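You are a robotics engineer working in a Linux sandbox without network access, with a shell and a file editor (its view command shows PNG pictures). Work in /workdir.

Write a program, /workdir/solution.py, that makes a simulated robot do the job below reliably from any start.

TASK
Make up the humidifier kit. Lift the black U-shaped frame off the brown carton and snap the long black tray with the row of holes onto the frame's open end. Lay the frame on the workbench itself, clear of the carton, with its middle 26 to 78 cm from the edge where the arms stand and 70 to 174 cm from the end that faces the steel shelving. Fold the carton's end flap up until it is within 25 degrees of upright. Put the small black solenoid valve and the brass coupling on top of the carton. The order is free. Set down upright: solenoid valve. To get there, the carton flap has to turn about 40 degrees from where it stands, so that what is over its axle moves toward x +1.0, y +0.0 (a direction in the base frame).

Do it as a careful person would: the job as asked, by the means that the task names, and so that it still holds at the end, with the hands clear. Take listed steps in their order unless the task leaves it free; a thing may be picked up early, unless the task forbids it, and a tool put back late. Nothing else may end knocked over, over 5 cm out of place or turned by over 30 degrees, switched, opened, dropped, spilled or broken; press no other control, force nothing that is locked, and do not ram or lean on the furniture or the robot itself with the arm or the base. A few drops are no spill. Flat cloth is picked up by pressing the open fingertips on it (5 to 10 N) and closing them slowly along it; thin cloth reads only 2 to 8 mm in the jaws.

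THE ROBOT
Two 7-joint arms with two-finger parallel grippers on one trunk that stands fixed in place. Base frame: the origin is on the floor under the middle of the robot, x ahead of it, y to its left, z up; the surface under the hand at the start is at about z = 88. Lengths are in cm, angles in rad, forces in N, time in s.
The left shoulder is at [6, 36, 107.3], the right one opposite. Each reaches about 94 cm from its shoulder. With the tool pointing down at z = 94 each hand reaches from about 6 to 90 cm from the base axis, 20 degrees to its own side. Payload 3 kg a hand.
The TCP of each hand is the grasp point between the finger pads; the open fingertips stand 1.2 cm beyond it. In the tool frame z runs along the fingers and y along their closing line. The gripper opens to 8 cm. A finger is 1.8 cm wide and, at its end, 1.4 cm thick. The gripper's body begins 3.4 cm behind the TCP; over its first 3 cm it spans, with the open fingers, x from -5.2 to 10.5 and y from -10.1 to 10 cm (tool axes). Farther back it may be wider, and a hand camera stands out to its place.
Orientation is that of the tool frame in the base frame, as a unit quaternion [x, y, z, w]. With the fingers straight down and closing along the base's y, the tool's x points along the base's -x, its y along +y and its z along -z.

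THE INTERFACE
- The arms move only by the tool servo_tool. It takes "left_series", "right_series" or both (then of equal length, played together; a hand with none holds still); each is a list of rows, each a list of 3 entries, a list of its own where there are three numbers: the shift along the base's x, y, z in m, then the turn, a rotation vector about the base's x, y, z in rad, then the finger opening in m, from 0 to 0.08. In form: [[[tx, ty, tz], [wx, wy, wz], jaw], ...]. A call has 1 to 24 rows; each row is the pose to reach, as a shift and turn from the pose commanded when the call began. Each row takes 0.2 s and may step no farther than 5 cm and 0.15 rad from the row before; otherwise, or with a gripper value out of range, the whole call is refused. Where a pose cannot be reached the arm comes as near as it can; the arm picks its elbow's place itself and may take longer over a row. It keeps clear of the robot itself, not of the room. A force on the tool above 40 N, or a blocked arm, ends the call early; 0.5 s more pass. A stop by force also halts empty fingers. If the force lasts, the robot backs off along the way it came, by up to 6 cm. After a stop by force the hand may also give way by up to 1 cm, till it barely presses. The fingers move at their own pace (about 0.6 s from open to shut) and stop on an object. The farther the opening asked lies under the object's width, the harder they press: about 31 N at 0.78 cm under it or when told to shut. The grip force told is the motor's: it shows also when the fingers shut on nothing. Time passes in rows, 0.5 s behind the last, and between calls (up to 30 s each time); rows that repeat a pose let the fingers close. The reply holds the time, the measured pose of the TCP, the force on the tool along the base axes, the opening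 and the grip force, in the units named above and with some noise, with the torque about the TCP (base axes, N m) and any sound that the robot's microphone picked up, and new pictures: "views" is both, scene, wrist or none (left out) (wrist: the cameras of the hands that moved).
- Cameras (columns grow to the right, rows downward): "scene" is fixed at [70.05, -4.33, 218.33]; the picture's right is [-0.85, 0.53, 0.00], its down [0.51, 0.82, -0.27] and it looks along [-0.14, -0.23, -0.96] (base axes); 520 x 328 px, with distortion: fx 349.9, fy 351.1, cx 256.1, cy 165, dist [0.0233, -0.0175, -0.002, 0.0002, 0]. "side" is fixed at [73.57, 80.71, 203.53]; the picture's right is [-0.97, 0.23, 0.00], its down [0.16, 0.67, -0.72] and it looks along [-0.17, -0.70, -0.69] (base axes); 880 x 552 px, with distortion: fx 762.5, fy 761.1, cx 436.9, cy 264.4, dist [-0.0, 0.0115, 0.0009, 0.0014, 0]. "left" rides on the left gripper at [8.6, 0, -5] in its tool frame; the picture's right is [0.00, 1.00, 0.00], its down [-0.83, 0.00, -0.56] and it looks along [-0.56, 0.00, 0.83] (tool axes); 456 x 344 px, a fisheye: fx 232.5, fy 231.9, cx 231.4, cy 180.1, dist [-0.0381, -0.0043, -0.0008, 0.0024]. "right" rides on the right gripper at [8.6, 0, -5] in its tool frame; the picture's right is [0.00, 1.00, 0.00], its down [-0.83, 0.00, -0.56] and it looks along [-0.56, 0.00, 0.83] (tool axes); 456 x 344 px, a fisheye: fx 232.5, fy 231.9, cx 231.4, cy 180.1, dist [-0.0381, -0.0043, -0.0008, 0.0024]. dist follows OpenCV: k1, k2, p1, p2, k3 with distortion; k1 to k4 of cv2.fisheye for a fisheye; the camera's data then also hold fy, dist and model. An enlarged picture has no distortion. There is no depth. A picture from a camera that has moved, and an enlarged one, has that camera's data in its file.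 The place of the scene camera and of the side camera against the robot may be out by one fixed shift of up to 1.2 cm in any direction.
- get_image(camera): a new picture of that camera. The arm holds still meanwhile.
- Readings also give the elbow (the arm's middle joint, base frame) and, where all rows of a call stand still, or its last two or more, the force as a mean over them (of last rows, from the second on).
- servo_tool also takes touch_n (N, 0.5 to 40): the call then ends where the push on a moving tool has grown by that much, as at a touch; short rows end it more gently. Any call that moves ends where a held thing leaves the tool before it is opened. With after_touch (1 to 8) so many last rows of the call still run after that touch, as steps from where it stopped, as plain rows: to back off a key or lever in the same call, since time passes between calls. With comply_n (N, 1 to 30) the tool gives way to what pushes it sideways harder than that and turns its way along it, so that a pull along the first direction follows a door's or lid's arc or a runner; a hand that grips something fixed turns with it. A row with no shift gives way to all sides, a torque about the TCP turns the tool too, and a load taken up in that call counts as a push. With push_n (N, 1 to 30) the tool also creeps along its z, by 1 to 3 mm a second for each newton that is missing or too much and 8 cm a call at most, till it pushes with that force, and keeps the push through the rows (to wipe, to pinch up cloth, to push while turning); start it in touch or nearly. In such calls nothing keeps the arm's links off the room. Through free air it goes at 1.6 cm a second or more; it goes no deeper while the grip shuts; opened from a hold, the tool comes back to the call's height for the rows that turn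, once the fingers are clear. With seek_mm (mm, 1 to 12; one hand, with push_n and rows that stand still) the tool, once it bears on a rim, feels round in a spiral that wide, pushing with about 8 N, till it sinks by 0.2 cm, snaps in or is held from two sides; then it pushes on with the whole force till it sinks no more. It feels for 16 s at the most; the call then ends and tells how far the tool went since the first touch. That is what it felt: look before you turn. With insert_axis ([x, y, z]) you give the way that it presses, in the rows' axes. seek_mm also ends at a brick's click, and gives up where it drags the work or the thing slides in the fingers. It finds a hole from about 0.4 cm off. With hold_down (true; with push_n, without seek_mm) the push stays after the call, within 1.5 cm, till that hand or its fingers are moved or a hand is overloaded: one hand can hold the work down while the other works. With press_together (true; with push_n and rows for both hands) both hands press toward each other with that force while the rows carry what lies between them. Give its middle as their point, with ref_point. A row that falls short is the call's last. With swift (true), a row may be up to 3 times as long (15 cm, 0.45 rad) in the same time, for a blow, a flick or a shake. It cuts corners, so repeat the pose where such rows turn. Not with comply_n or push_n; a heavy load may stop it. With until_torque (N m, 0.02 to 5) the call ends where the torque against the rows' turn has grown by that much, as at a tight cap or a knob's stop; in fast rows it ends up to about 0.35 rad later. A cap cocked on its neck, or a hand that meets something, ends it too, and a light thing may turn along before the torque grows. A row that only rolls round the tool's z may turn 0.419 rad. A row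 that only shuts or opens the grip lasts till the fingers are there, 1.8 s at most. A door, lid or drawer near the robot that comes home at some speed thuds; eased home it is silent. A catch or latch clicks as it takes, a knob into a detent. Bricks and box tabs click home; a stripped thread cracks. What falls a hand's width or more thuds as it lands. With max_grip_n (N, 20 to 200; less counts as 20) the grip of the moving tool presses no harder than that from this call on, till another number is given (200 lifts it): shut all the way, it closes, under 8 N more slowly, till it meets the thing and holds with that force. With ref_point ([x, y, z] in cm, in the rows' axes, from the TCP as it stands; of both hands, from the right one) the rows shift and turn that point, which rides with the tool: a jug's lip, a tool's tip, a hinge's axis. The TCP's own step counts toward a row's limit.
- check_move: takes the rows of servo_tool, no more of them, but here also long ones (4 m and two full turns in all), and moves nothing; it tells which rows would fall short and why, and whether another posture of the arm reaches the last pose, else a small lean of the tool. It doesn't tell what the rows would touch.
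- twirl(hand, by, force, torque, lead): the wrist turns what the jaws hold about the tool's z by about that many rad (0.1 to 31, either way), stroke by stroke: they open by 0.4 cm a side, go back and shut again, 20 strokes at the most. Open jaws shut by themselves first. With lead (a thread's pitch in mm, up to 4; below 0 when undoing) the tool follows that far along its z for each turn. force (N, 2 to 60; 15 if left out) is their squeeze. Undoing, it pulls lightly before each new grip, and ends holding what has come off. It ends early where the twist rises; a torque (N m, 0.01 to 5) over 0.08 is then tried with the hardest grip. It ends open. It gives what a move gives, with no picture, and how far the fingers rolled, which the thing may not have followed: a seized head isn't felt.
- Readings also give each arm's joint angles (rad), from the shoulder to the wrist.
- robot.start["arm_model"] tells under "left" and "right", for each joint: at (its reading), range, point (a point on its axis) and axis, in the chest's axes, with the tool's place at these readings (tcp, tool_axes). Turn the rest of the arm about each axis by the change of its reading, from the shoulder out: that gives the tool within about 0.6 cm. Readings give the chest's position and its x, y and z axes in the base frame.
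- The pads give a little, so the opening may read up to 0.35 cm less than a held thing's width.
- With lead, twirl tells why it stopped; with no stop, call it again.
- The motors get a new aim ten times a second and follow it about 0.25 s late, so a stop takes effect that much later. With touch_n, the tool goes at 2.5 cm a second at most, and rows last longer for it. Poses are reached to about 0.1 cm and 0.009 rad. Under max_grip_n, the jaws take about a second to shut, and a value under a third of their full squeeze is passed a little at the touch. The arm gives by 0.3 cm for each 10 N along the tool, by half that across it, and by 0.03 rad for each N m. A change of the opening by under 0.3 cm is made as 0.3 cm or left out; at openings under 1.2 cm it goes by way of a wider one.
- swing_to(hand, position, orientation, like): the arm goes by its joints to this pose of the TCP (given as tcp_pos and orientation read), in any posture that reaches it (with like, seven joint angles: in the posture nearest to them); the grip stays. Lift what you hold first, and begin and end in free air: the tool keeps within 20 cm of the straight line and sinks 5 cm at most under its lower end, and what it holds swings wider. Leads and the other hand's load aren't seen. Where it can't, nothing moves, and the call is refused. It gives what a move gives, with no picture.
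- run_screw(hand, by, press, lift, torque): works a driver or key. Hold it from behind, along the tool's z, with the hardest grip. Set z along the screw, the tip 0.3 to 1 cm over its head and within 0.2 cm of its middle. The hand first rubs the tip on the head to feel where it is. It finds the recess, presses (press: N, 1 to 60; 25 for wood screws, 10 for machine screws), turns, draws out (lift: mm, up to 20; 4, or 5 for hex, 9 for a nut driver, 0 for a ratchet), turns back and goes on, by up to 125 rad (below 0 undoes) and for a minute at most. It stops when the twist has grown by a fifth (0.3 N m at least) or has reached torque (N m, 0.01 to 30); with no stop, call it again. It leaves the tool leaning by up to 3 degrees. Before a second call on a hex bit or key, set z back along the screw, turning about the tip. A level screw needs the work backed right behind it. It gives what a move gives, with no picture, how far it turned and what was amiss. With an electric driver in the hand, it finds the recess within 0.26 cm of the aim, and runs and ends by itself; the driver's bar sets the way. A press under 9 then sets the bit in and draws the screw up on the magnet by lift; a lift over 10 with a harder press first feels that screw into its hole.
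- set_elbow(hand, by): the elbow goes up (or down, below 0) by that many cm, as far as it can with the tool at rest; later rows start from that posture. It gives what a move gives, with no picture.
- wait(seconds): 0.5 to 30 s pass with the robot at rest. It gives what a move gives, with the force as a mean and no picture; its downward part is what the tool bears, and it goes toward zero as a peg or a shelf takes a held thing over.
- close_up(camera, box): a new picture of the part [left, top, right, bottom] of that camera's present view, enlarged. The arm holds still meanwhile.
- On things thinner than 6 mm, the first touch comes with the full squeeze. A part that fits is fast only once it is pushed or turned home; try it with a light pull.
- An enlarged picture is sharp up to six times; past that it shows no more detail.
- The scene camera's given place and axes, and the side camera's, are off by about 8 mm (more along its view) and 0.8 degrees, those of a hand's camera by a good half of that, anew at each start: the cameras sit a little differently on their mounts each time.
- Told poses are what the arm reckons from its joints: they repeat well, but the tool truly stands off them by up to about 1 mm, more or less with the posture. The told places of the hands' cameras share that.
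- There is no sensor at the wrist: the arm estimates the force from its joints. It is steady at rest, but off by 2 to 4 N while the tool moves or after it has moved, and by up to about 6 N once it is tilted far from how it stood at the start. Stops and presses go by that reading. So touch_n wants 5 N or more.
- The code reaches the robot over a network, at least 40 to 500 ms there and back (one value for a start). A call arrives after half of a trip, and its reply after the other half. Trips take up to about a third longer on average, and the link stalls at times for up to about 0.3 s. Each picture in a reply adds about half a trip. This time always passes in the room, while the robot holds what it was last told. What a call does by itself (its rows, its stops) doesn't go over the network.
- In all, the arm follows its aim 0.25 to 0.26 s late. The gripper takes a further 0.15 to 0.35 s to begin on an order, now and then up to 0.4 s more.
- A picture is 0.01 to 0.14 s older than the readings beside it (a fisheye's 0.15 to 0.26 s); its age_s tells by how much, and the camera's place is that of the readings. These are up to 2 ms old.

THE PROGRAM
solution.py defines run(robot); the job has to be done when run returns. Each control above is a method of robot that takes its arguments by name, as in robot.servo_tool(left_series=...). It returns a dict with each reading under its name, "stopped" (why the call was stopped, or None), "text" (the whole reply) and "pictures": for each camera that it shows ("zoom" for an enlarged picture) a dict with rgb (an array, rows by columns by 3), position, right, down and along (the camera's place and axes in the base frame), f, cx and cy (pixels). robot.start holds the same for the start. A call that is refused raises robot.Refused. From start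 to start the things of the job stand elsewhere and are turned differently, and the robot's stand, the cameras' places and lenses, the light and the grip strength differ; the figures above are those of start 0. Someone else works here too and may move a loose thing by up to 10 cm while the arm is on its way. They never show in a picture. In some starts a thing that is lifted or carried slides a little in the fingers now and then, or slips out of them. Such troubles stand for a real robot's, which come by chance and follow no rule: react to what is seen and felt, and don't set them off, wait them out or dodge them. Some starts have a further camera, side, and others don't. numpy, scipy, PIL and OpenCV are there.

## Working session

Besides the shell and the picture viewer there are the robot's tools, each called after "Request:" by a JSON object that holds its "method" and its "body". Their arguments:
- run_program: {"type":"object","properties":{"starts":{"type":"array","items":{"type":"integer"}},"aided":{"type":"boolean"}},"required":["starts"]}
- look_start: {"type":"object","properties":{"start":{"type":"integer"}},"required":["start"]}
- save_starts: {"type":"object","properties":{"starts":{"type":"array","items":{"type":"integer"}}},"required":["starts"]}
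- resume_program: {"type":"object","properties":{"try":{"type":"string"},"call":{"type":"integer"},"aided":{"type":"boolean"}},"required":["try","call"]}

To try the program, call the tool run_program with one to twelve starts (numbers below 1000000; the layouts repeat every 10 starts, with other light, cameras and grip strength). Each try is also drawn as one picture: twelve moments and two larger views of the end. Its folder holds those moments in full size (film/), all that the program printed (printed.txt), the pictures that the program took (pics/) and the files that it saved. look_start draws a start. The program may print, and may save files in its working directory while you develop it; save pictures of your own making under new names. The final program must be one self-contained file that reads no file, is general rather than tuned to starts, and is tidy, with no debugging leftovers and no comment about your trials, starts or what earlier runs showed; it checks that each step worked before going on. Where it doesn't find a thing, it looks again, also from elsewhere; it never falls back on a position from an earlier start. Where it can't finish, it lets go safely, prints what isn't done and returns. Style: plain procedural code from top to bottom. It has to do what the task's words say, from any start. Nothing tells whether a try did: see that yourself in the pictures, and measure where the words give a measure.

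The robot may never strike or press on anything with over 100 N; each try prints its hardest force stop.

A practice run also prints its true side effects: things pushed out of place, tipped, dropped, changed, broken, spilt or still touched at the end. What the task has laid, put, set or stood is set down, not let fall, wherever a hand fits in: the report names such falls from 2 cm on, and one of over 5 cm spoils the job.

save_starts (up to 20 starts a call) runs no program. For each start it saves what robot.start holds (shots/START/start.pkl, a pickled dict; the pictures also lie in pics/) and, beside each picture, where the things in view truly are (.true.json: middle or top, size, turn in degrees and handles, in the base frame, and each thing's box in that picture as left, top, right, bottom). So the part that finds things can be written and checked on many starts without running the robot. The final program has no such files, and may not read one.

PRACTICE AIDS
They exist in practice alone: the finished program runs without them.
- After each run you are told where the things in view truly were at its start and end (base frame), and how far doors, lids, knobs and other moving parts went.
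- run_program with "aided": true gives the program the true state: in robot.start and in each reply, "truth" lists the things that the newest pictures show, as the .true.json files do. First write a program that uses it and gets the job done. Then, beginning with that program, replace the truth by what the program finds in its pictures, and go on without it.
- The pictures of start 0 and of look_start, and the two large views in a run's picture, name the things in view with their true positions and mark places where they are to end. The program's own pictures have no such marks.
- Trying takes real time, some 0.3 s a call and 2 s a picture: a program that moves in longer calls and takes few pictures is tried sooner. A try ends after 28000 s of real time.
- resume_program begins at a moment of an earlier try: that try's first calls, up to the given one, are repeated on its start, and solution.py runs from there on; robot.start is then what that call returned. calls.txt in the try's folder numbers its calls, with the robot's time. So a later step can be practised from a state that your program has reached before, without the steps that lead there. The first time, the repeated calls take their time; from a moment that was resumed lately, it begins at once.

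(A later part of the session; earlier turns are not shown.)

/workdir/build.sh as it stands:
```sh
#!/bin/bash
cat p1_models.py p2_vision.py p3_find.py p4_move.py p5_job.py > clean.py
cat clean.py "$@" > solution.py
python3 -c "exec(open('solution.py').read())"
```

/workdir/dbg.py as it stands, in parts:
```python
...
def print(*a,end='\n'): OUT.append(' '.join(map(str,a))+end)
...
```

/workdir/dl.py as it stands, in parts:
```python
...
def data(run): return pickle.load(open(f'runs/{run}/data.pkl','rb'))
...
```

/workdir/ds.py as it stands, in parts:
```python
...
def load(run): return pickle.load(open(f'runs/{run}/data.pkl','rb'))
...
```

Request:
{"method": "run_program", "body": {"starts": [81,101,104,105,108]}}

```text
start 81: the program ran to its end; ended at 567 s after 417 calls; force stops 0; side effects: pipe coupling tipped; picture: runs/087_start81/film.png
truly, at the start (base frame, cm): new pad frame middle [48.0, -4.8, 95.8], turned 180.0 degrees; grey workbench top [77.0, -35.0, 88.0], turned -90.0 degrees; carton flap middle [26.1, -2.0, 89.7], turned to 45.0 degrees (shut 0.0, open 170.0); brass coupling middle [68.6, -58.8, 89.4], turned -162.0 degrees; water panel carton middle [45.1, -2.0, 90.5], turned 0.0 degrees; solenoid valve middle [74.4, -32.7, 90.9], turned -81.0 degrees; tuck tongue middle [25.1, -2.0, 91.9], turned to -0.0 degrees (shut 0.0, open 95.0); clean distribution tray middle [50.0, -35.0, 90.5], turned 0.0 degrees
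truly, at the end (base frame, cm): new pad frame middle [80.0, -0.1, 91.2], turned -180.0 degrees; grey workbench top [77.0, -35.0, 88.0], turned -90.0 degrees; carton flap middle [27.0, -1.6, 90.3], turned to 18.5 degrees (shut 0.0, open 170.0); brass coupling middle [39.9, -6.8, 94.3], turned -150.0 degrees; water panel carton middle [45.2, -1.8, 90.5], turned -1.0 degrees; solenoid valve middle [52.8, 3.2, 95.9], turned -60.0 degrees; ink pad middle [60.4, 48.5, 88.6], turned -90.0 degrees; rubber stamp middle [64.0, 60.0, 91.9], turned -86.0 degrees; cleaning cloth middle [40.6, 70.4, 88.3], its own corners [[26.2, 83.5, 88.3], [27.5, 56.7, 88.6], [54.7, 57.8, 88.1], [54.0, 84.4, 88.3]], 96% lying open; ink pad lid middle [67.8, 48.5, 88.2], turned to 180.0 degrees (shut 0.0, open 180.0)
truly, parts that move: carton flap turns from 0 (shut) to 170 (open) degrees: 45 at the start, 18.5 to 45 on the way, 18.5 at the end; tuck tongue turns from 0 (shut) to 95 (open) degrees: -0 at the start, -0 to 0.2 on the way, 0.2 at the end; ink pad lid turns from 0 (shut) to 180 (open) degrees: 180 at the start, 180 to 180 on the way, 180 at the end; parcel scale tare button slides from 0 (shut) to 2 (open) mm: -0 at the start, -0 to -0 on the way, -0 at the end; spray bottle trigger turns from 0 (shut) to 20 (open) degrees: -0 at the start, -0 to -0 on the way, -0 at the end; power switch turns from 0 (shut) to 70 (open) degrees: 0 at the start, 0 to 0 on the way, 0 at the end; humidity dial turns from 0 (shut) to 270 (open) degrees: 0 at the start, 0 to 0 on the way, 0 at the end; water valve lever turns from 0 (shut) to 90 (open) degrees: 0 at the start, 0 to 0 on the way, 0 at the end
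Setback: the coupling slipped out of the hand.
Setback: the coupling slipped out of the hand.
The kit is made up.

start 101: the program ran to its end; ended at 526 s after 366 calls; force stops 0; side effects: none; picture: runs/087_start101/film.png
truly, at the start (base frame, cm): new pad frame middle [48.0, -4.8, 95.8], turned 180.0 degrees; grey workbench top [77.0, -35.0, 88.0], turned -90.0 degrees; carton flap middle [26.1, -2.0, 89.7], turned to 45.0 degrees (shut 0.0, open 170.0); brass coupling middle [68.6, -58.8, 89.4], turned -162.0 degrees; water panel carton middle [45.1, -2.0, 90.5], turned 0.0 degrees; solenoid valve middle [74.4, -32.6, 90.9], turned -81.0 degrees; clean distribution tray middle [50.0, -35.0, 90.5], turned 0.0 degrees; tuck tongue middle [25.1, -2.0, 91.9], turned to -0.0 degrees (shut 0.0, open 95.0)
truly, at the end (base frame, cm): new pad frame middle [80.0, -0.1, 91.2], turned -180.0 degrees; grey workbench top [77.0, -35.0, 88.0], turned -90.0 degrees; carton flap middle [27.5, -2.0, 90.3], turned to 18.5 degrees (shut 0.0, open 170.0); brass coupling middle [40.8, -7.0, 94.4], turned -60.0 degrees; water panel carton middle [45.6, -2.0, 90.5], turned 0.0 degrees; solenoid valve middle [53.6, 3.2, 95.9], turned -60.0 degrees; ink pad middle [60.4, 48.5, 88.6], turned -90.0 degrees; rubber stamp middle [64.0, 60.0, 91.9], turned -86.0 degrees; cleaning cloth middle [40.5, 70.4, 88.3], its own corners [[26.1, 83.5, 88.3], [27.5, 56.7, 88.6], [54.7, 57.8, 88.1], [54.0, 84.4, 88.3]], 96% lying open; ink pad lid middle [67.8, 48.5, 88.2], turned to 180.0 degrees (shut 0.0, open 180.0)
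truly, parts that move: carton flap turns from 0 (shut) to 170 (open) degrees: 45 at the start, 18.4 to 45 on the way, 18.5 at the end; tuck tongue turns from 0 (shut) to 95 (open) degrees: -0 at the start, -0 to 0.3 on the way, 0.3 at the end; ink pad lid turns from 0 (shut) to 180 (open) degrees: 180 at the start, 180 to 180 on the way, 180 at the end; spray bottle trigger turns from 0 (shut) to 20 (open) degrees: -0 at the start, -0 to -0 on the way, -0 at the end; power switch turns from 0 (shut) to 70 (open) degrees: 0 at the start, 0 to 0 on the way, 0 at the end; humidity dial turns from 0 (shut) to 270 (open) degrees: 0 at the start, 0 to 0 on the way, 0 at the end; parcel scale tare button slides from 0 (shut) to 2 (open) mm: -0 at the start, -0 to -0 on the way, -0 at the end; water valve lever turns from 0 (shut) to 90 (open) degrees: 0 at the start, 0 to 0 on the way, 0 at the end
The kit is made up.

start 104: the program ran to its end; ended at 564 s after 370 calls; force stops 0; side effects: none; picture: runs/087_start104/film.png
truly, at the start (base frame, cm): new pad frame middle [53.0, -4.8, 95.8], turned 180.0 degrees; grey workbench top [82.0, -35.0, 88.0], turned -90.0 degrees; carton flap middle [31.1, -2.0, 89.7], turned to 45.0 degrees (shut 0.0, open 170.0); brass coupling middle [32.8, -55.9, 89.4], turned 145.0 degrees; water panel carton middle [50.1, -2.0, 90.5], turned 0.0 degrees; solenoid valve middle [79.4, -55.5, 90.9], turned -49.0 degrees; clean distribution tray middle [55.0, -35.0, 90.5], turned 0.0 degrees; tuck tongue middle [30.1, -2.0, 91.9], turned to -0.0 degrees (shut 0.0, open 95.0)
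truly, at the end (base frame, cm): new pad frame middle [87.0, 3.9, 91.2], turned -165.0 degrees; grey workbench top [82.0, -35.0, 88.0], turned -90.0 degrees; carton flap middle [32.4, -2.1, 90.3], turned to 18.5 degrees (shut 0.0, open 170.0); brass coupling middle [45.6, -7.0, 94.4], turned -60.0 degrees; water panel carton middle [50.6, -2.0, 90.5], turned 0.0 degrees; solenoid valve middle [58.3, 3.2, 95.9], turned -60.0 degrees; ink pad middle [65.4, 48.5, 88.6], turned -90.0 degrees; cleaning cloth middle [45.5, 70.4, 88.3], its own corners [[31.1, 83.5, 88.3], [32.5, 56.7, 88.6], [59.7, 57.8, 88.1], [59.0, 84.4, 88.3]], 96% lying open
truly, parts that move: carton flap turns from 0 (shut) to 170 (open) degrees: 45 at the start, 18.5 to 45 on the way, 18.5 at the end; tuck tongue turns from 0 (shut) to 95 (open) degrees: -0 at the start, -0 to 0.3 on the way, 0.3 at the end; ink pad lid turns from 0 (shut) to 180 (open) degrees: 180 at the start, 180 to 180 on the way, 180 at the end; parcel scale tare button slides from 0 (shut) to 2 (open) mm: -0 at the start, -0 to -0 on the way, -0 at the end; spray bottle trigger turns from 0 (shut) to 20 (open) degrees: -0 at the start, -0 to -0 on the way, -0 at the end; humidity dial turns from 0 (shut) to 270 (open) degrees: 0 at the start, 0 to 0 on the way, 0 at the end; power switch turns from 0 (shut) to 70 (open) degrees: 0 at the start, 0 to 0 on the way, 0 at the end
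The kit is made up.

start 105: the program ran to its end; ended at 777 s after 528 calls; force stops 0; side effects: none; picture: runs/087_start105/film.png
truly, at the start (base frame, cm): new pad frame middle [48.0, 5.2, 95.8], turned 180.0 degrees; grey workbench top [77.0, -25.0, 88.0], turned -90.0 degrees; carton flap middle [26.1, 8.0, 89.7], turned to 45.0 degrees (shut 0.0, open 170.0); brass coupling middle [41.2, -72.7, 89.4], turned -113.0 degrees; water panel carton middle [45.1, 8.0, 90.5], turned 0.0 degrees; solenoid valve middle [51.8, -34.1, 90.9], turned 6.0 degrees; clean distribution tray middle [50.0, -25.0, 90.5], turned 0.0 degrees; tuck tongue middle [25.1, 8.0, 91.9], turned to -0.0 degrees (shut 0.0, open 95.0)
truly, at the end (base frame, cm): new pad frame middle [79.4, 10.3, 91.2], turned 180.0 degrees; grey workbench top [77.0, -25.0, 88.0], turned -90.0 degrees; carton flap middle [27.2, 8.3, 90.3], turned to 18.5 degrees (shut 0.0, open 170.0); brass coupling middle [40.3, 3.0, 94.4], turned -30.0 degrees; water panel carton middle [45.4, 8.5, 90.5], turned 1.0 degrees; solenoid valve middle [52.6, 13.4, 95.9], turned 30.0 degrees; ink pad middle [60.4, 58.5, 88.6], turned -90.0 degrees; power switch middle [66.4, -89.5, 112.6], turned to 0.0 degrees (shut 0.0, open 70.0)
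truly, parts that move: carton flap turns from 0 (shut) to 170 (open) degrees: 45 at the start, 18.4 to 45 on the way, 18.5 at the end; tuck tongue turns from 0 (shut) to 95 (open) degrees: -0 at the start, -0 to 0.2 on the way, 0.1 at the end; power switch turns from 0 (shut) to 70 (open) degrees: 0 at the start, 0 to 0 on the way, 0 at the end; ink pad lid turns from 0 (shut) to 180 (open) degrees: 180 at the start, 180 to 180 on the way, 180 at the end; parcel scale tare button slides from 0 (shut) to 2 (open) mm: -0 at the start, -0 to -0 on the way, -0 at the end; spray bottle trigger turns from 0 (shut) to 20 (open) degrees: -0 at the start, -0 to -0 on the way, -0 at the end; humidity dial turns from 0 (shut) to 270 (open) degrees: 0 at the start, 0 to 0 on the way, 0 at the end; blower switch turns from 0 (shut) to 70 (open) degrees: 0 at the start, 0 to 0 on the way, 0 at the end
Setback: the valve slipped out of the hand.
Setback: the valve is no longer where it was.
The kit is made up.

start 108: the program ran to its end; ended at 519 s after 384 calls; force stops 0; side effects: none; picture: runs/087_start108/film.png
truly, at the start (base frame, cm): new pad frame middle [48.0, -4.8, 95.8], turned 180.0 degrees; grey workbench top [77.0, -35.0, 88.0], turned -90.0 degrees; carton flap middle [26.1, -2.0, 89.7], turned to 45.0 degrees (shut 0.0, open 170.0); brass coupling middle [30.4, -63.9, 89.4], turned 52.0 degrees; water panel carton middle [45.1, -2.0, 90.5], turned 0.0 degrees; solenoid valve middle [60.8, -58.8, 90.9], turned -179.0 degrees; clean distribution tray middle [50.0, -35.0, 90.5], turned 0.0 degrees; tuck tongue middle [25.1, -2.0, 91.9], turned to -0.0 degrees (shut 0.0, open 95.0)
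truly, at the end (base frame, cm): new pad frame middle [79.6, -0.8, 91.2], turned 180.0 degrees; grey workbench top [77.0, -35.0, 88.0], turned -90.0 degrees; carton flap middle [27.3, -2.0, 90.3], turned to 18.5 degrees (shut 0.0, open 170.0); brass coupling middle [40.4, -7.0, 94.4], turned 120.0 degrees; water panel carton middle [45.4, -2.0, 90.5], turned 0.0 degrees; solenoid valve middle [53.0, 3.1, 95.9], turned -60.0 degrees; ink pad middle [60.4, 48.5, 88.6], turned -90.0 degrees; rubber stamp middle [64.0, 60.0, 91.9], turned -86.0 degrees; cleaning cloth middle [40.5, 70.4, 88.3], its own corners [[26.1, 83.5, 88.3], [27.5, 56.7, 88.6], [54.7, 57.8, 88.1], [54.0, 84.4, 88.3]], 96% lying open; ink pad lid middle [67.8, 48.5, 88.2], turned to 180.0 degrees (shut 0.0, open 180.0)
truly, parts that move: carton flap turns from 0 (shut) to 170 (open) degrees: 45 at the start, 18.4 to 45 on the way, 18.5 at the end; tuck tongue turns from 0 (shut) to 95 (open) degrees: -0 at the start, -0 to 0.2 on the way, 0.1 at the end; ink pad lid turns from 0 (shut) to 180 (open) degrees: 180 at the start, 180 to 180 on the way, 180 at the end; spray bottle trigger turns from 0 (shut) to 20 (open) degrees: -0 at the start, -0 to -0 on the way, -0 at the end; power switch turns from 0 (shut) to 70 (open) degrees: 0 at the start, 0 to 0 on the way, 0 at the end; humidity dial turns from 0 (shut) to 270 (open) degrees: 0 at the start, 0 to 0 on the way, 0 at the end; parcel scale tare button slides from 0 (shut) to 2 (open) mm: -0 at the start, -0 to -0 on the way, -0 at the end; water valve lever turns from 0 (shut) to 90 (open) degrees: 0 at the start, 0 to 0 on the way, 0 at the end
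Setback: the valve is no longer where it was.
The kit is made up.
```

```bash
cd /workdir && for s in 81 101 104 105 108; do echo "== $s"; grep -E "slide|press|released|SHORT|STOP|set kit|down .* w 3.0|rec kit" runs/087_start$s/log.txt | cut -c1-200; done; grep -E "coupling" runs/087_start81/log.txt | cut -c1-160
```

```text
== 81
[229|28|c160] slide [0.05, 0.0] True
[245|28|c176] press 0/35.24 4/35.12 6/35.15 6/35.13 11/35.13 13/35.12 16/35.14 21/35.03S 7/35.01 3/34.99 3/34.99
[253|28|c181] released [-0.01, -0.05, -0.05] hand [14.9, -7.0, -0.6]
[268|28|c187] down False 0.42 w 3.02
[271|28|c189] set kit [79.3, -0.0, 91.15] [-1.1, 0.0, 0.0]
[285|31|c209] rec kit 13 True 0.78 [79.85, -0.08, 91.14] [-1.1, 0.0, 0.0] 0s
[386|42|c280] STOP right stopped in row 5 (right hand): the held thing left the tool; the commanded  [68.54, -58.83, 92.86]
[427|46|c309] STOP right stopped in row 6 (right hand): the held thing left the tool; the commanded  [40.08, -17.2, 97.73]
[527|60|c389] rec kit 13 True 0.8 [79.85, -0.08, 91.15] [-1.1, 0.0, 0.0] 0s
== 101
[241|28|c160] slide [0.05, 0.0] True
[258|28|c176] press 3/35.36 2/35.22 6/35.23 11/35.19 15/35.19 17/35.18 19/35.17 21/35.08S 6/35.08 4/35.08 3/35.08
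[267|28|c181] released [-0.03, -0.09, -0.08] hand [14.9, -7.1, -0.5]
[282|28|c187] down False 0.16 w 3.02
[285|28|c189] set kit [79.7, -0.0, 91.15] [-1.1, 0.0, 0.0]
[301|31|c209] rec kit 13 True 0.72 [79.67, 0.03, 91.13] [-1.1, 0.0, 0.2] 0s
[483|52|c338] rec kit 13 True 0.75 [79.68, 0.03, 91.13] [-1.1, 0.0, 0.2] 0s
== 104
[256|28|c160] slide [0.05, 0.0] True
[274|28|c176] press 2/35.37 6/35.16 5/35.19 13/35.16 15/35.18 17/35.15 18/35.18 20/35.06S 9/35.08 5/35.08 5/35.07
[284|28|c181] released [0.01, 0.0, -0.08] hand [15.0, -7.0, -0.4]
[299|28|c187] down False 0.12 w 3.02
[303|28|c189] set kit [87.1, 4.0, 91.15] [-1.1, 0.0, 15.0]
[321|31|c209] rec kit 13 True 0.79 [86.91, 3.85, 91.15] [-1.1, 0.0, 14.8] 0s
[518|52|c341] rec kit 13 True 0.77 [86.92, 3.85, 91.15] [-1.1, 0.0, 14.8] 0s
== 105
[298|35|c203] slide [0.05, 0.0] True
[313|35|c218] press -2/35.35 -1/35.12 2/35.13 2/35.10 12/35.09 14/35.07 14/35.09S 3/35.00 -1/35.01 -1/35.02
[322|35|c223] released [-0.01, 0.02, -0.1] hand [15.0, -6.9, -0.7]
[338|35|c229] down False 0.08 w 3.02
[341|35|c231] set kit [79.3, 10.4, 91.15] [-1.1, 0.0, 0.0]
[356|38|c248] rec kit 13 True 0.79 [79.45, 10.32, 91.16] [-1.1, 0.0, 0.0] 0s
[397|42|c276] STOP right stopped in row 22 (right hand): the held thing left the tool; the commanded [52.25, -14.53, 99.81]
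[734|77|c498] rec kit 13 True 0.79 [79.45, 10.32, 91.16] [-1.1, 0.0, 0.0] 0s
== 108
[226|28|c160] slide [0.05, 0.0] True
[242|28|c177] press -1/35.34 -1/35.18 2/35.22 9/35.22 13/35.19 13/35.18 12/35.19 15/35.22 20/35.07S 4/35.09 0/35.10 -1/35.10
[251|28|c182] released [-0.02, 0.0, -0.05] hand [15.1, -6.9, -0.4]
[266|28|c188] down False 0.12 w 3.02
[269|28|c190] set kit [79.7, -0.8, 91.15] [-1.1, 0.0, 0.0]
[283|31|c210] rec kit 13 True 0.81 [79.71, -1.04, 91.17] [-1.1, 0.0, -0.6] 0s
[480|56|c356] rec kit 13 True 0.8 [79.73, -1.02, 91.17] [-1.1, 0.0, -0.6] 0s
[61|10|c49] rec coupling 34 True [0.96, 0.82, 0.75, 0.95] [68.39, -58.85, 89.3] [0.0, -0.0, 18.5] 3s
[371|41|c270] rec coupling 13 True 0.88 [68.57, -58.75, 89.3] [0.0, -0.0, 18.2] 0s
[379|42|c276] hover coupling 0.84 [-0.05, -0.07, 0.0] 
Setback: the coupling slipped out of the hand.
[401|45|c294] rec coupling 13 True 0.89 [68.58, -58.85, 89.3] [-0.0, -0.0, 18.1] 0s
[409|46|c300] hover coupling 0.82 [-0.08, -0.03, 0.0] 
[416|46|c304] took coupling w 5.2 g 46.2 slant 0 lean 0
Setback: the coupling slipped out of the hand.
[442|49|c322] rec coupling 13 True [0.3, 0.26, 0.83, 0.88] [55.48, -20.03, 89.3] [0.0, 0.0, 106.2] 2s
[453|50|c328] hover coupling 0.72 [0.17, 0.21, 0.0] 
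[460|50|c332] took coupling w 2.16 g 45.9 slant 10 lean 10
[477|50|c340] set coupling [40.01, -7.11, 94.3] [0.0, 0.0, 30.0]
[491|53|c352] rec coupling 13 True 0.89 [39.83, -6.76, 94.3] [-0.0, 0.0, 29.8] 0s
[562|66|c415] rec coupling 13 True 0.89 [39.83, -6.74, 94.3] [-0.0, -0.0, 29.8] 0s
```

```bash
cd /workdir && python3 - <<'EOF'
import pickle,glob,collections
c=collections.Counter()
for f in glob.glob('runs/07[589]_*/data.pkl'):
    for e in pickle.load(open(f,'rb'))['log']:
        t=e['truth'].get('brass coupling')
        if t and t['centre'][2]<90: c[(t['tilt'],t['centre'][2],tuple(t['size']),tuple(t['foot_top_z']))]+=1
for k,v in sorted(c.items()): print(k,v)
EOF
ls v | grep -i -E "coup|cpl" | head
```

```text
(0, 89.4, (5.2, 3.1, 2.7), (88.0, 90.7)) 454
(61, 89.3, (5.2, 3.1, 2.7), (87.3, 91.4)) 152
(120, 89.3, (5.2, 3.1, 2.7), (87.3, 91.4)) 100
(180, 89.4, (5.2, 3.1, 2.7), (88.0, 90.7)) 24
```

```bash
cd /workdir && ./build.sh && cp solution.py final_v88.py && md5sum solution.py && python3 - <<'EOF'
import ast,re
s=open('solution.py').read();t=ast.parse(s)
names=[n.name for n in t.body if isinstance(n,(ast.FunctionDef,ast.ClassDef))]+[x.id for n in t.body if isinstance(n,ast.Assign) for tg in n.targets for x in ast.walk(tg) if isinstance(x,ast.Name)]
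print('unused',[n for n in set(names) if len(re.findall(r'\b'+n+r'\b',s))<2],'maxlen',max(map(len,s.split('\n'))),'lines',s.count('\n'))
EOF
sed -n '/^def slide_in/,/^def join/p' solution.py
```

```text
94c524c74e549999698d175d900617eb  solution.py
unused ['run'] maxlen 127 lines 1250
def slide_in(robot, frame, offset):
    """Leads the tray between the frame's arms, and tells whether it got in; where the frame shifts, it goes back."""
    seats = [(TRAY_SEAT[0] + (offset[0], -short, offset[1]), TRAY_SEAT[1]) for short in (5.5, *np.arange(4.9, 1.6, -0.35))]
    outside, *poses = [chain(chain(frame, seat), inverse(HELD["right"][1])) for seat in seats]
    move(robot, "right", outside, 0.5)
    rest = tool("left")[0]
    for pose in poses:
        move(robot, "right", pose, 1)
        if (tool("left")[0] - rest)[1] > 0.05:
            move(robot, "right", outside, 0.5)
            return False
    return True


def press_home(robot, inward):
    """Pushes until the snap is heard, then eases off; the other arm's give tells how hard the push is.

    A tray that gets past its seat without a snap has missed a catch, and is not pushed any further.
    """
    rest, snapped = tool("left")[0], False
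    for _ in range(30):
        nudge(robot, "right", 0.25 * inward)
        snapped = "snap" in NOW["text"]
        past = (PLACES["tray"][0] - at(PLACES["frame"], TRAY_SEAT[0])) @ inward > 0.45
        if snapped or past or -np.dot(NOW["right_wrist_force"], inward) > 35 or (tool("left")[0] - rest) @ inward > 1.5:
            break
    for _ in range(3):
        nudge(robot, "right", -1.7 * max((tool("left")[0] - rest) @ inward - 0.03, 0) * inward)
        snapped = snapped or "snap" in NOW["text"]
    return snapped


def snap_tray(robot):
    """Snaps the tray into the frame that the other hand holds.

    A tray that is off to one side turns in the fingers instead; the way it has turned corrects the next attempt's aim.
    """
    frame = PLACES["frame"]
    seated = chain(chain(frame, TRAY_SEAT), inverse(HELD["right"][1]))
    go(robot, "right", [[withdrawn(seated, 8), seated]])
    aim = next((aim for aim in SEAT_OFFSETS + (AIM["across"], 0) if slide_in(robot, frame, aim)), None)
    if aim is None:
        raise Setback("the tray does not go in between the frame's arms")
    if not press_home(robot, frame[1].apply([0, 1, 0])):
        seen = fit([photo(robot, "right")], SHAPES["tray"], PLACES["tray"], {}, LOOSE / 2)
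        AIM["across"] = aim[0] + np.clip((heading(seen) - heading(PLACES["tray"])) / 6, -0.25, 0.25)
        raise Setback("the tray did not snap on")


def release_tray(robot):
    """Slides the open fingers off over an end of the tray, a little lower to allow for its sag.

    Drawn straight back, they would catch its flanges and pull it off again.
    """
    HELD["left"], PLACES["kit"] = ("kit", HELD["left"][1]), PLACES.pop("frame")
    del HELD["right"], PLACES["tray"]
    start, ways = raised(tool("right"), -0.6), []
    for along in (15, -15):
        past = start[0] + PLACES["kit"][1].apply([along, 0, 0]), start[1]
        way = [start] + path(start, past, 0.8) + path(past, withdrawn(past, 7), 1)
        room = min(elbowroom(hand_solids(8), pose, besides("kit")) for pose in way)
        ways.append((in_reach(robot, "right", way), min(room, 1), way))
    set_jaw(robot, "right", 8)
    play(robot, "right", max(ways, key=itemgetter(0, 1))[2])


def join(robot):
```

Request:
{"method": "run_program", "body": {"starts": [110,111,112,113,114,115,116,117,118,119]}}

```text
start 110: the program ran to its end; ended at 575 s after 372 calls; force stops 0; side effects: none; picture: runs/088_start110/film.png
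truly, at the start (base frame, cm): new pad frame middle [53.0, -4.8, 95.8], turned 180.0 degrees; grey workbench top [82.0, -35.0, 88.0], turned -90.0 degrees; carton flap middle [31.1, -2.0, 89.7], turned to 45.0 degrees (shut 0.0, open 170.0); brass coupling middle [67.0, -82.8, 89.4], turned 117.0 degrees; water panel carton middle [50.1, -2.0, 90.5], turned 0.0 degrees; solenoid valve middle [78.6, -31.0, 90.9], turned 80.0 degrees; clean distribution tray middle [55.0, -35.0, 90.5], turned 0.0 degrees; tuck tongue middle [30.1, -2.0, 91.9], turned to -0.0 degrees (shut 0.0, open 95.0)
truly, at the end (base frame, cm): new pad frame middle [84.2, 3.9, 91.2], turned -180.0 degrees; grey workbench top [82.0, -35.0, 88.0], turned -90.0 degrees; carton flap middle [32.1, -2.0, 90.3], turned to 18.5 degrees (shut 0.0, open 170.0); brass coupling middle [45.1, -7.0, 94.4], turned 120.0 degrees; water panel carton middle [50.3, -2.0, 90.5], turned 0.0 degrees; solenoid valve middle [57.2, 2.6, 95.9], turned 120.0 degrees; ink pad middle [65.4, 48.5, 88.6], turned -90.0 degrees; cleaning cloth middle [45.5, 70.4, 88.3], its own corners [[31.1, 83.5, 88.3], [32.5, 56.7, 88.6], [59.7, 57.8, 88.1], [59.0, 84.4, 88.3]], 96% lying open
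truly, parts that move: carton flap turns from 0 (shut) to 170 (open) degrees: 45 at the start, 18.5 to 45 on the way, 18.5 at the end; tuck tongue turns from 0 (shut) to 95 (open) degrees: -0 at the start, -0 to -0 on the way, 0 at the end; spray bottle trigger turns from 0 (shut) to 20 (open) degrees: -0 at the start, -0 to -0 on the way, -0 at the end; ink pad lid turns from 0 (shut) to 180 (open) degrees: 180 at the start, 180 to 180 on the way, 180 at the end; power switch turns from 0 (shut) to 70 (open) degrees: 0 at the start, 0 to 0 on the way, 0 at the end; humidity dial turns from 0 (shut) to 270 (open) degrees: 0 at the start, 0 to 0 on the way, 0 at the end; parcel scale tare button slides from 0 (shut) to 2 (open) mm: -0 at the start, -0 to -0 on the way, -0 at the end; water valve lever turns from 0 (shut) to 90 (open) degrees: 0 at the start, 0 to 0 on the way, 0 at the end
The kit is made up.

start 111: the program ran to its end; ended at 516 s after 363 calls; force stops 0; side effects: none; picture: runs/088_start111/film.png
truly, at the start (base frame, cm): new pad frame middle [48.0, -4.8, 95.8], turned 180.0 degrees; grey workbench top [77.0, -35.0, 88.0], turned -90.0 degrees; carton flap middle [26.1, -2.0, 89.7], turned to 45.0 degrees (shut 0.0, open 170.0); brass coupling middle [68.6, -58.8, 89.4], turned -162.0 degrees; water panel carton middle [45.1, -2.0, 90.5], turned 0.0 degrees; solenoid valve middle [74.4, -32.7, 90.9], turned -81.0 degrees; clean distribution tray middle [50.0, -35.0, 90.5], turned 0.0 degrees; tuck tongue middle [25.1, -2.0, 91.9], turned to -0.0 degrees (shut 0.0, open 95.0)
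truly, at the end (base frame, cm): new pad frame middle [79.5, 0.1, 91.2], turned -180.0 degrees; grey workbench top [77.0, -35.0, 88.0], turned -90.0 degrees; carton flap middle [27.2, -2.0, 90.3], turned to 18.5 degrees (shut 0.0, open 170.0); brass coupling middle [40.1, -7.1, 94.4], turned -60.0 degrees; water panel carton middle [45.4, -2.0, 90.5], turned 0.0 degrees; solenoid valve middle [53.0, 3.1, 95.9], turned -60.0 degrees; ink pad middle [60.4, 48.5, 88.6], turned -90.0 degrees; ink pad lid middle [67.8, 48.5, 88.2], turned to 180.0 degrees (shut 0.0, open 180.0)
truly, parts that move: carton flap turns from 0 (shut) to 170 (open) degrees: 45 at the start, 18.4 to 45 on the way, 18.5 at the end; tuck tongue turns from 0 (shut) to 95 (open) degrees: -0 at the start, -0 to 0.2 on the way, 0.2 at the end; ink pad lid turns from 0 (shut) to 180 (open) degrees: 180 at the start, 180 to 180 on the way, 180 at the end; parcel scale tare button slides from 0 (shut) to 2 (open) mm: -0 at the start, -0 to -0 on the way, -0 at the end; spray bottle trigger turns from 0 (shut) to 20 (open) degrees: -0 at the start, -0 to -0 on the way, -0 at the end; power switch turns from 0 (shut) to 70 (open) degrees: 0 at the start, 0 to 0 on the way, 0 at the end; humidity dial turns from 0 (shut) to 270 (open) degrees: 0 at the start, 0 to 0 on the way, 0 at the end; water valve lever turns from 0 (shut) to 90 (open) degrees: 0 at the start, 0 to 0 on the way, 0 at the end
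The kit is made up.

start 112: the program ran to its end; ended at 501 s after 364 calls; force stops 0; side effects: none; picture: runs/088_start112/film.png
truly, at the start (base frame, cm): new pad frame middle [48.0, -4.8, 95.8], turned 180.0 degrees; grey workbench top [77.0, -35.0, 88.0], turned -90.0 degrees; carton flap middle [26.1, -2.0, 89.7], turned to 45.0 degrees (shut 0.0, open 170.0); brass coupling middle [36.0, -64.9, 89.4], turned -34.0 degrees; water panel carton middle [45.1, -2.0, 90.5], turned 0.0 degrees; solenoid valve middle [54.9, -47.7, 90.9], turned -19.0 degrees; clean distribution tray middle [50.0, -35.0, 90.5], turned 0.0 degrees; tuck tongue middle [25.1, -2.0, 91.9], turned to -0.0 degrees (shut 0.0, open 95.0)
truly, at the end (base frame, cm): new pad frame middle [79.9, 0.0, 91.2], turned -180.0 degrees; grey workbench top [77.0, -35.0, 88.0], turned -90.0 degrees; carton flap middle [27.3, -2.0, 90.3], turned to 18.5 degrees (shut 0.0, open 170.0); brass coupling middle [40.5, -7.1, 94.4], turned 120.0 degrees; water panel carton middle [45.5, -2.0, 90.5], turned 0.0 degrees; solenoid valve middle [53.3, 3.0, 95.9], turned -60.0 degrees; ink pad middle [60.4, 48.5, 88.6], turned -90.0 degrees; rubber stamp middle [64.0, 60.0, 91.9], turned -86.0 degrees; cleaning cloth middle [40.6, 70.4, 88.3], its own corners [[26.2, 83.5, 88.3], [27.5, 56.7, 88.6], [54.7, 57.8, 88.1], [54.0, 84.4, 88.3]], 96% lying open; ink pad lid middle [67.8, 48.5, 88.2], turned to 180.0 degrees (shut 0.0, open 180.0)
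truly, parts that move: carton flap turns from 0 (shut) to 170 (open) degrees: 45 at the start, 18.4 to 45 on the way, 18.5 at the end; tuck tongue turns from 0 (shut) to 95 (open) degrees: -0 at the start, -0 to 0.2 on the way, 0.2 at the end; ink pad lid turns from 0 (shut) to 180 (open) degrees: 180 at the start, 180 to 180 on the way, 180 at the end; parcel scale tare button slides from 0 (shut) to 2 (open) mm: -0 at the start, -0 to -0 on the way, -0 at the end; spray bottle trigger turns from 0 (shut) to 20 (open) degrees: -0 at the start, -0 to -0 on the way, -0 at the end; power switch turns from 0 (shut) to 70 (open) degrees: 0 at the start, 0 to 0 on the way, 0 at the end; humidity dial turns from 0 (shut) to 270 (open) degrees: 0 at the start, 0 to 0 on the way, 0 at the end; water valve lever turns from 0 (shut) to 90 (open) degrees: 0 at the start, 0 to 0 on the way, 0 at the end
The kit is made up.

start 113: the program ran to its end; ended at 548 s after 390 calls; force stops 0; side effects: none; picture: runs/088_start113/film.png
truly, at the start (base frame, cm): new pad frame middle [48.0, -4.8, 95.8], turned 180.0 degrees; grey workbench top [77.0, -35.0, 88.0], turned -90.0 degrees; carton flap middle [26.1, -2.0, 89.7], turned to 45.0 degrees (shut 0.0, open 170.0); brass coupling middle [67.1, -66.9, 89.4], turned -112.0 degrees; water panel carton middle [45.1, -2.0, 90.5], turned 0.0 degrees; solenoid valve middle [73.9, -29.3, 90.9], turned 8.0 degrees; clean distribution tray middle [50.0, -35.0, 90.5], turned 0.0 degrees; tuck tongue middle [25.1, -2.0, 91.9], turned to -0.0 degrees (shut 0.0, open 95.0)
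truly, at the end (base frame, cm): new pad frame middle [79.5, -0.5, 91.2], turned -180.0 degrees; grey workbench top [77.0, -35.0, 88.0], turned -90.0 degrees; carton flap middle [27.3, -2.0, 90.3], turned to 18.5 degrees (shut 0.0, open 170.0); brass coupling middle [40.4, -7.0, 94.4], turned -60.0 degrees; water panel carton middle [45.5, -2.0, 90.5], turned 0.0 degrees; solenoid valve middle [52.5, 2.7, 95.9], turned 120.0 degrees; ink pad middle [60.4, 48.5, 88.6], turned -90.0 degrees; rubber stamp middle [64.0, 60.0, 91.9], turned -86.0 degrees; cleaning cloth middle [40.5, 70.4, 88.3], its own corners [[26.1, 83.5, 88.3], [27.5, 56.7, 88.6], [54.7, 57.8, 88.1], [54.0, 84.4, 88.3]], 96% lying open; ink pad lid middle [67.8, 48.5, 88.2], turned to 180.0 degrees (shut 0.0, open 180.0)
truly, parts that move: carton flap turns from 0 (shut) to 170 (open) degrees: 45 at the start, 18.4 to 45 on the way, 18.5 at the end; tuck tongue turns from 0 (shut) to 95 (open) degrees: -0 at the start, -0 to 0.2 on the way, 0.2 at the end; ink pad lid turns from 0 (shut) to 180 (open) degrees: 180 at the start, 180 to 180 on the way, 180 at the end; parcel scale tare button slides from 0 (shut) to 2 (open) mm: -0 at the start, -0 to -0 on the way, -0 at the end; spray bottle trigger turns from 0 (shut) to 20 (open) degrees: -0 at the start, -0 to -0 on the way, -0 at the end; power switch turns from 0 (shut) to 70 (open) degrees: 0 at the start, 0 to 0 on the way, 0 at the end; humidity dial turns from 0 (shut) to 270 (open) degrees: 0 at the start, 0 to 0 on the way, 0 at the end; water valve lever turns from 0 (shut) to 90 (open) degrees: 0 at the start, 0 to 0 on the way, 0 at the end
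Setback: the valve slipped out of the hand.
The kit is made up.

start 114: the program ran to its end; ended at 683 s after 443 calls; force stops 0; side effects: none; picture: runs/088_start114/film.png
truly, at the start (base frame, cm): new pad frame middle [53.0, -4.8, 95.8], turned 180.0 degrees; grey workbench top [82.0, -35.0, 88.0], turned -90.0 degrees; carton flap middle [31.1, -2.0, 89.7], turned to 45.0 degrees (shut 0.0, open 170.0); brass coupling middle [32.8, -55.9, 89.4], turned 144.0 degrees; water panel carton middle [50.1, -2.0, 90.5], turned 0.0 degrees; solenoid valve middle [79.4, -55.6, 90.9], turned -49.0 degrees; clean distribution tray middle [55.0, -35.0, 90.5], turned 0.0 degrees; tuck tongue middle [30.1, -2.0, 91.9], turned to -0.0 degrees (shut 0.0, open 95.0)
truly, at the end (base frame, cm): new pad frame middle [84.1, 3.5, 91.2], turned 180.0 degrees; grey workbench top [82.0, -35.0, 88.0], turned -90.0 degrees; carton flap middle [32.3, -2.0, 90.3], turned to 18.5 degrees (shut 0.0, open 170.0); brass coupling middle [45.2, -6.6, 94.4], turned -60.0 degrees; water panel carton middle [50.4, -2.0, 90.5], turned 0.0 degrees; solenoid valve middle [58.0, 3.5, 95.9], turned -60.0 degrees; ink pad middle [65.4, 48.5, 88.6], turned -90.0 degrees; cleaning cloth middle [45.6, 70.4, 88.3], its own corners [[31.2, 83.5, 88.3], [32.5, 56.7, 88.6], [59.7, 57.8, 88.1], [59.0, 84.4, 88.3]], 96% lying open
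truly, parts that move: carton flap turns from 0 (shut) to 170 (open) degrees: 45 at the start, 18.4 to 45 on the way, 18.5 at the end; tuck tongue turns from 0 (shut) to 95 (open) degrees: -0 at the start, -0 to 0.3 on the way, 0.3 at the end; ink pad lid turns from 0 (shut) to 180 (open) degrees: 180 at the start, 180 to 180 on the way, 180 at the end; parcel scale tare button slides from 0 (shut) to 2 (open) mm: -0 at the start, -0 to -0 on the way, -0 at the end; spray bottle trigger turns from 0 (shut) to 20 (open) degrees: -0 at the start, -0 to -0 on the way, -0 at the end; power switch turns from 0 (shut) to 70 (open) degrees: 0 at the start, 0 to 0 on the way, 0 at the end
Setback: the tray did not snap on.
The kit is made up.

start 115: the program ran to its end; ended at 610 s after 411 calls; force stops 0; side effects: none; picture: runs/088_start115/film.png
truly, at the start (base frame, cm): new pad frame middle [48.0, 5.2, 95.8], turned 180.0 degrees; grey workbench top [77.0, -25.0, 88.0], turned -90.0 degrees; carton flap middle [26.1, 8.0, 89.7], turned to 45.0 degrees (shut 0.0, open 170.0); brass coupling middle [41.2, -72.7, 89.4], turned -113.0 degrees; water panel carton middle [45.1, 8.0, 90.5], turned 0.0 degrees; solenoid valve middle [51.7, -34.1, 90.9], turned 6.0 degrees; clean distribution tray middle [50.0, -25.0, 90.5], turned 0.0 degrees; ink pad middle [60.4, 58.5, 88.6], turned -90.0 degrees; ink pad lid middle [67.8, 58.5, 88.2], turned to 180.0 degrees (shut 0.0, open 180.0)
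truly, at the end (base frame, cm): new pad frame middle [79.6, 9.1, 91.2], turned 179.0 degrees; grey workbench top [77.0, -25.0, 88.0], turned -90.0 degrees; carton flap middle [27.2, 8.0, 90.3], turned to 18.5 degrees (shut 0.0, open 170.0); brass coupling middle [40.2, 3.2, 94.4], turned -30.0 degrees; water panel carton middle [45.4, 8.0, 90.5], turned 0.0 degrees; solenoid valve middle [52.5, 13.0, 95.9], turned 150.0 degrees; ink pad middle [60.4, 58.5, 88.6], turned -90.0 degrees; power switch middle [66.4, -89.5, 112.6], turned to 0.0 degrees (shut 0.0, open 70.0)
truly, parts that move: carton flap turns from 0 (shut) to 170 (open) degrees: 45 at the start, 18.5 to 45 on the way, 18.5 at the end; ink pad lid turns from 0 (shut) to 180 (open) degrees: 180 at the start, 180 to 180 on the way, 180 at the end; power switch turns from 0 (shut) to 70 (open) degrees: 0 at the start, 0 to 0 on the way, 0 at the end; tuck tongue turns from 0 (shut) to 95 (open) degrees: -0 at the start, -0 to 0.3 on the way, 0.2 at the end; parcel scale tare button slides from 0 (shut) to 2 (open) mm: -0 at the start, -0 to -0 on the way, -0 at the end; spray bottle trigger turns from 0 (shut) to 20 (open) degrees: -0 at the start, -0 to -0 on the way, -0 at the end; humidity dial turns from 0 (shut) to 270 (open) degrees: 0 at the start, 0 to 0 on the way, 0 at the end; blower switch turns from 0 (shut) to 70 (open) degrees: 0 at the start, 0 to 0 on the way, 0 at the end
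The kit is made up.

start 116: the program ran to its end; ended at 547 s after 366 calls; force stops 0; side effects: none; picture: runs/088_start116/film.png
truly, at the start (base frame, cm): new pad frame middle [48.0, -4.8, 95.8], turned 180.0 degrees; grey workbench top [77.0, -35.0, 88.0], turned -90.0 degrees; carton flap middle [26.1, -2.0, 89.7], turned to 45.0 degrees (shut 0.0, open 170.0); brass coupling middle [33.1, -82.4, 89.4], turned -106.0 degrees; water panel carton middle [45.1, -2.0, 90.5], turned 0.0 degrees; solenoid valve middle [73.1, -40.7, 90.9], turned 121.0 degrees; clean distribution tray middle [50.0, -35.0, 90.5], turned 0.0 degrees
truly, at the end (base frame, cm): new pad frame middle [80.0, 0.3, 91.2], turned -179.0 degrees; grey workbench top [77.0, -35.0, 88.0], turned -90.0 degrees; carton flap middle [27.4, -2.0, 90.3], turned to 18.5 degrees (shut 0.0, open 170.0); brass coupling middle [40.5, -6.9, 94.4], turned -61.0 degrees; water panel carton middle [45.6, -2.0, 90.5], turned 0.0 degrees; solenoid valve middle [52.6, 2.9, 95.9], turned 120.0 degrees; ink pad middle [60.4, 48.5, 88.6], turned -90.0 degrees; rubber stamp middle [64.0, 60.0, 91.9], turned -86.0 degrees; cleaning cloth middle [40.5, 70.4, 88.3], its own corners [[26.1, 83.5, 88.3], [27.5, 56.7, 88.6], [54.7, 57.8, 88.1], [54.0, 84.4, 88.3]], 96% lying open; ink pad lid middle [67.8, 48.5, 88.2], turned to 180.0 degrees (shut 0.0, open 180.0)
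truly, parts that move: carton flap turns from 0 (shut) to 170 (open) degrees: 45 at the start, 18.4 to 45 on the way, 18.5 at the end; ink pad lid turns from 0 (shut) to 180 (open) degrees: 180 at the start, 180 to 180 on the way, 180 at the end; tuck tongue turns from 0 (shut) to 95 (open) degrees: -0 at the start, -0 to 0.3 on the way, 0.3 at the end; spray bottle trigger turns from 0 (shut) to 20 (open) degrees: -0 at the start, -0 to -0 on the way, -0 at the end; power switch turns from 0 (shut) to 70 (open) degrees: 0 at the start, 0 to 0 on the way, 0 at the end; humidity dial turns from 0 (shut) to 270 (open) degrees: 0 at the start, 0 to 0 on the way, 0 at the end; parcel scale tare button slides from 0 (shut) to 2 (open) mm: -0 at the start, -0 to -0 on the way, -0 at the end; water valve lever turns from 0 (shut) to 90 (open) degrees: 0 at the start, 0 to 0 on the way, 0 at the end
The kit is made up.

start 117: the program ran to its end; ended at 601 s after 382 calls; force stops 0; side effects: none; picture: runs/088_start117/film.png
truly, at the start (base frame, cm): new pad frame middle [48.0, 0.2, 95.8], turned 180.0 degrees; grey workbench top [77.0, -30.0, 88.0], turned -90.0 degrees; carton flap middle [26.1, 3.0, 89.7], turned to 45.0 degrees (shut 0.0, open 170.0); brass coupling middle [38.7, -70.0, 89.4], turned 134.0 degrees; water panel carton middle [45.1, 3.0, 90.5], turned 0.0 degrees; solenoid valve middle [52.9, -51.2, 90.9], turned -148.0 degrees; clean distribution tray middle [50.0, -30.0, 90.5], turned 0.0 degrees
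truly, at the end (base frame, cm): new pad frame middle [79.4, 5.6, 91.2], turned 180.0 degrees; grey workbench top [77.0, -30.0, 88.0], turned -90.0 degrees; carton flap middle [27.3, 3.0, 90.3], turned to 18.5 degrees (shut 0.0, open 170.0); brass coupling middle [40.3, -2.1, 94.4], turned -60.0 degrees; water panel carton middle [45.4, 3.0, 90.5], turned 0.0 degrees; solenoid valve middle [53.2, 8.0, 95.9], turned -60.0 degrees; ink pad middle [60.4, 53.5, 88.6], turned -90.0 degrees; rubber stamp middle [64.0, 65.0, 91.9], turned -86.0 degrees; ink pad lid middle [67.8, 53.5, 88.2], turned to 180.0 degrees (shut 0.0, open 180.0)
truly, parts that move: carton flap turns from 0 (shut) to 170 (open) degrees: 45 at the start, 18.5 to 45 on the way, 18.5 at the end; ink pad lid turns from 0 (shut) to 180 (open) degrees: 180 at the start, 180 to 180 on the way, 180 at the end; tuck tongue turns from 0 (shut) to 95 (open) degrees: -0 at the start, -0 to 0.2 on the way, 0.2 at the end; parcel scale tare button slides from 0 (shut) to 2 (open) mm: -0 at the start, -0 to -0 on the way, -0 at the end; spray bottle trigger turns from 0 (shut) to 20 (open) degrees: -0 at the start, -0 to -0 on the way, -0 at the end; power switch turns from 0 (shut) to 70 (open) degrees: 0 at the start, 0 to 0 on the way, 0 at the end; humidity dial turns from 0 (shut) to 270 (open) degrees: 0 at the start, 0 to 0 on the way, 0 at the end; blower switch turns from 0 (shut) to 70 (open) degrees: 0 at the start, 0 to 0 on the way, 0 at the end
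Setback: the valve is no longer where it was.
The kit is made up.

start 118: the program ran to its end; ended at 603 s after 394 calls; force stops 0; side effects: none; picture: runs/088_start118/film.png
truly, at the start (base frame, cm): new pad frame middle [48.0, -4.8, 95.8], turned 180.0 degrees; grey workbench top [77.0, -35.0, 88.0], turned -90.0 degrees; carton flap middle [26.1, -2.0, 89.7], turned to 45.0 degrees (shut 0.0, open 170.0); brass coupling middle [30.4, -63.9, 89.4], turned 52.0 degrees; water panel carton middle [45.1, -2.0, 90.5], turned 0.0 degrees; solenoid valve middle [60.8, -58.8, 90.9], turned -179.0 degrees; clean distribution tray middle [50.0, -35.0, 90.5], turned 0.0 degrees; tuck tongue middle [25.1, -2.0, 91.9], turned to -0.0 degrees (shut 0.0, open 95.0)
truly, at the end (base frame, cm): new pad frame middle [80.8, 0.0, 91.2], turned 180.0 degrees; grey workbench top [77.0, -35.0, 88.0], turned -90.0 degrees; carton flap middle [27.3, -2.0, 90.3], turned to 18.5 degrees (shut 0.0, open 170.0); brass coupling middle [40.4, -7.0, 94.4], turned 120.0 degrees; water panel carton middle [45.5, -2.0, 90.5], turned 0.0 degrees; solenoid valve middle [53.3, 3.0, 95.9], turned -60.0 degrees; ink pad middle [60.4, 48.5, 88.6], turned -90.0 degrees; rubber stamp middle [64.0, 60.0, 91.9], turned -86.0 degrees; cleaning cloth middle [40.5, 70.4, 88.3], its own corners [[26.1, 83.5, 88.3], [27.5, 56.7, 88.6], [54.7, 57.8, 88.1], [54.0, 84.4, 88.3]], 96% lying open; ink pad lid middle [67.8, 48.5, 88.2], turned to 180.0 degrees (shut 0.0, open 180.0)
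truly, parts that move: carton flap turns from 0 (shut) to 170 (open) degrees: 45 at the start, 18.5 to 45 on the way, 18.5 at the end; tuck tongue turns from 0 (shut) to 95 (open) degrees: -0 at the start, -0 to 0.3 on the way, 0.2 at the end; ink pad lid turns from 0 (shut) to 180 (open) degrees: 180 at the start, 180 to 180 on the way, 180 at the end; spray bottle trigger turns from 0 (shut) to 20 (open) degrees: -0 at the start, -0 to -0 on the way, -0 at the end; power switch turns from 0 (shut) to 70 (open) degrees: 0 at the start, 0 to 0 on the way, 0 at the end; humidity dial turns from 0 (shut) to 270 (open) degrees: 0 at the start, 0 to 0 on the way, 0 at the end; parcel scale tare button slides from 0 (shut) to 2 (open) mm: -0 at the start, -0 to -0 on the way, -0 at the end; water valve lever turns from 0 (shut) to 90 (open) degrees: 0 at the start, 0 to 0 on the way, 0 at the end
Setback: the valve slipped out of the hand.
The kit is made up.

start 119: the program ran to its end; ended at 557 s after 392 calls; force stops 0; side effects: pipe coupling tipped; picture: runs/088_start119/film.png
truly, at the start (base frame, cm): new pad frame middle [48.0, 0.2, 95.8], turned 180.0 degrees; grey workbench top [77.0, -30.0, 88.0], turned -90.0 degrees; carton flap middle [26.1, 3.0, 89.7], turned to 45.0 degrees (shut 0.0, open 170.0); brass coupling middle [58.0, -64.5, 89.4], turned -171.0 degrees; water panel carton middle [45.1, 3.0, 90.5], turned 0.0 degrees; solenoid valve middle [71.7, -25.5, 90.9], turned 33.0 degrees; clean distribution tray middle [50.0, -30.0, 90.5], turned 0.0 degrees; tuck tongue middle [25.1, 3.0, 91.9], turned to -0.0 degrees (shut 0.0, open 95.0)
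truly, at the end (base frame, cm): new pad frame middle [79.7, 4.0, 91.2], turned 180.0 degrees; grey workbench top [77.0, -30.0, 88.0], turned -90.0 degrees; carton flap middle [27.4, 3.0, 90.3], turned to 18.5 degrees (shut 0.0, open 170.0); brass coupling middle [40.7, -1.8, 94.3], turned -60.0 degrees; water panel carton middle [45.6, 3.0, 90.5], turned 0.0 degrees; solenoid valve middle [52.7, 8.0, 95.9], turned 120.0 degrees; ink pad middle [60.4, 53.5, 88.6], turned -90.0 degrees; rubber stamp middle [64.0, 65.0, 91.9], turned -86.0 degrees; ink pad lid middle [67.8, 53.5, 88.2], turned to 180.0 degrees (shut 0.0, open 180.0)
truly, parts that move: carton flap turns from 0 (shut) to 170 (open) degrees: 45 at the start, 18.5 to 45 on the way, 18.5 at the end; tuck tongue turns from 0 (shut) to 95 (open) degrees: -0 at the start, -0 to 0.1 on the way, 0.1 at the end; ink pad lid turns from 0 (shut) to 180 (open) degrees: 180 at the start, 180 to 180 on the way, 180 at the end; spray bottle trigger turns from 0 (shut) to 20 (open) degrees: -0 at the start, -0 to -0 on the way, -0 at the end; power switch turns from 0 (shut) to 70 (open) degrees: 0 at the start, 0 to 0 on the way, 0 at the end; humidity dial turns from 0 (shut) to 270 (open) degrees: 0 at the start, 0 to 0 on the way, 0 at the end; blower switch turns from 0 (shut) to 70 (open) degrees: 0 at the start, 0 to 0 on the way, 0 at the end; parcel scale tare button slides from 0 (shut) to 2 (open) mm: -0 at the start, -0 to -0 on the way, -0 at the end
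Setback: the coupling slipped out of the hand.
The kit is made up.
```

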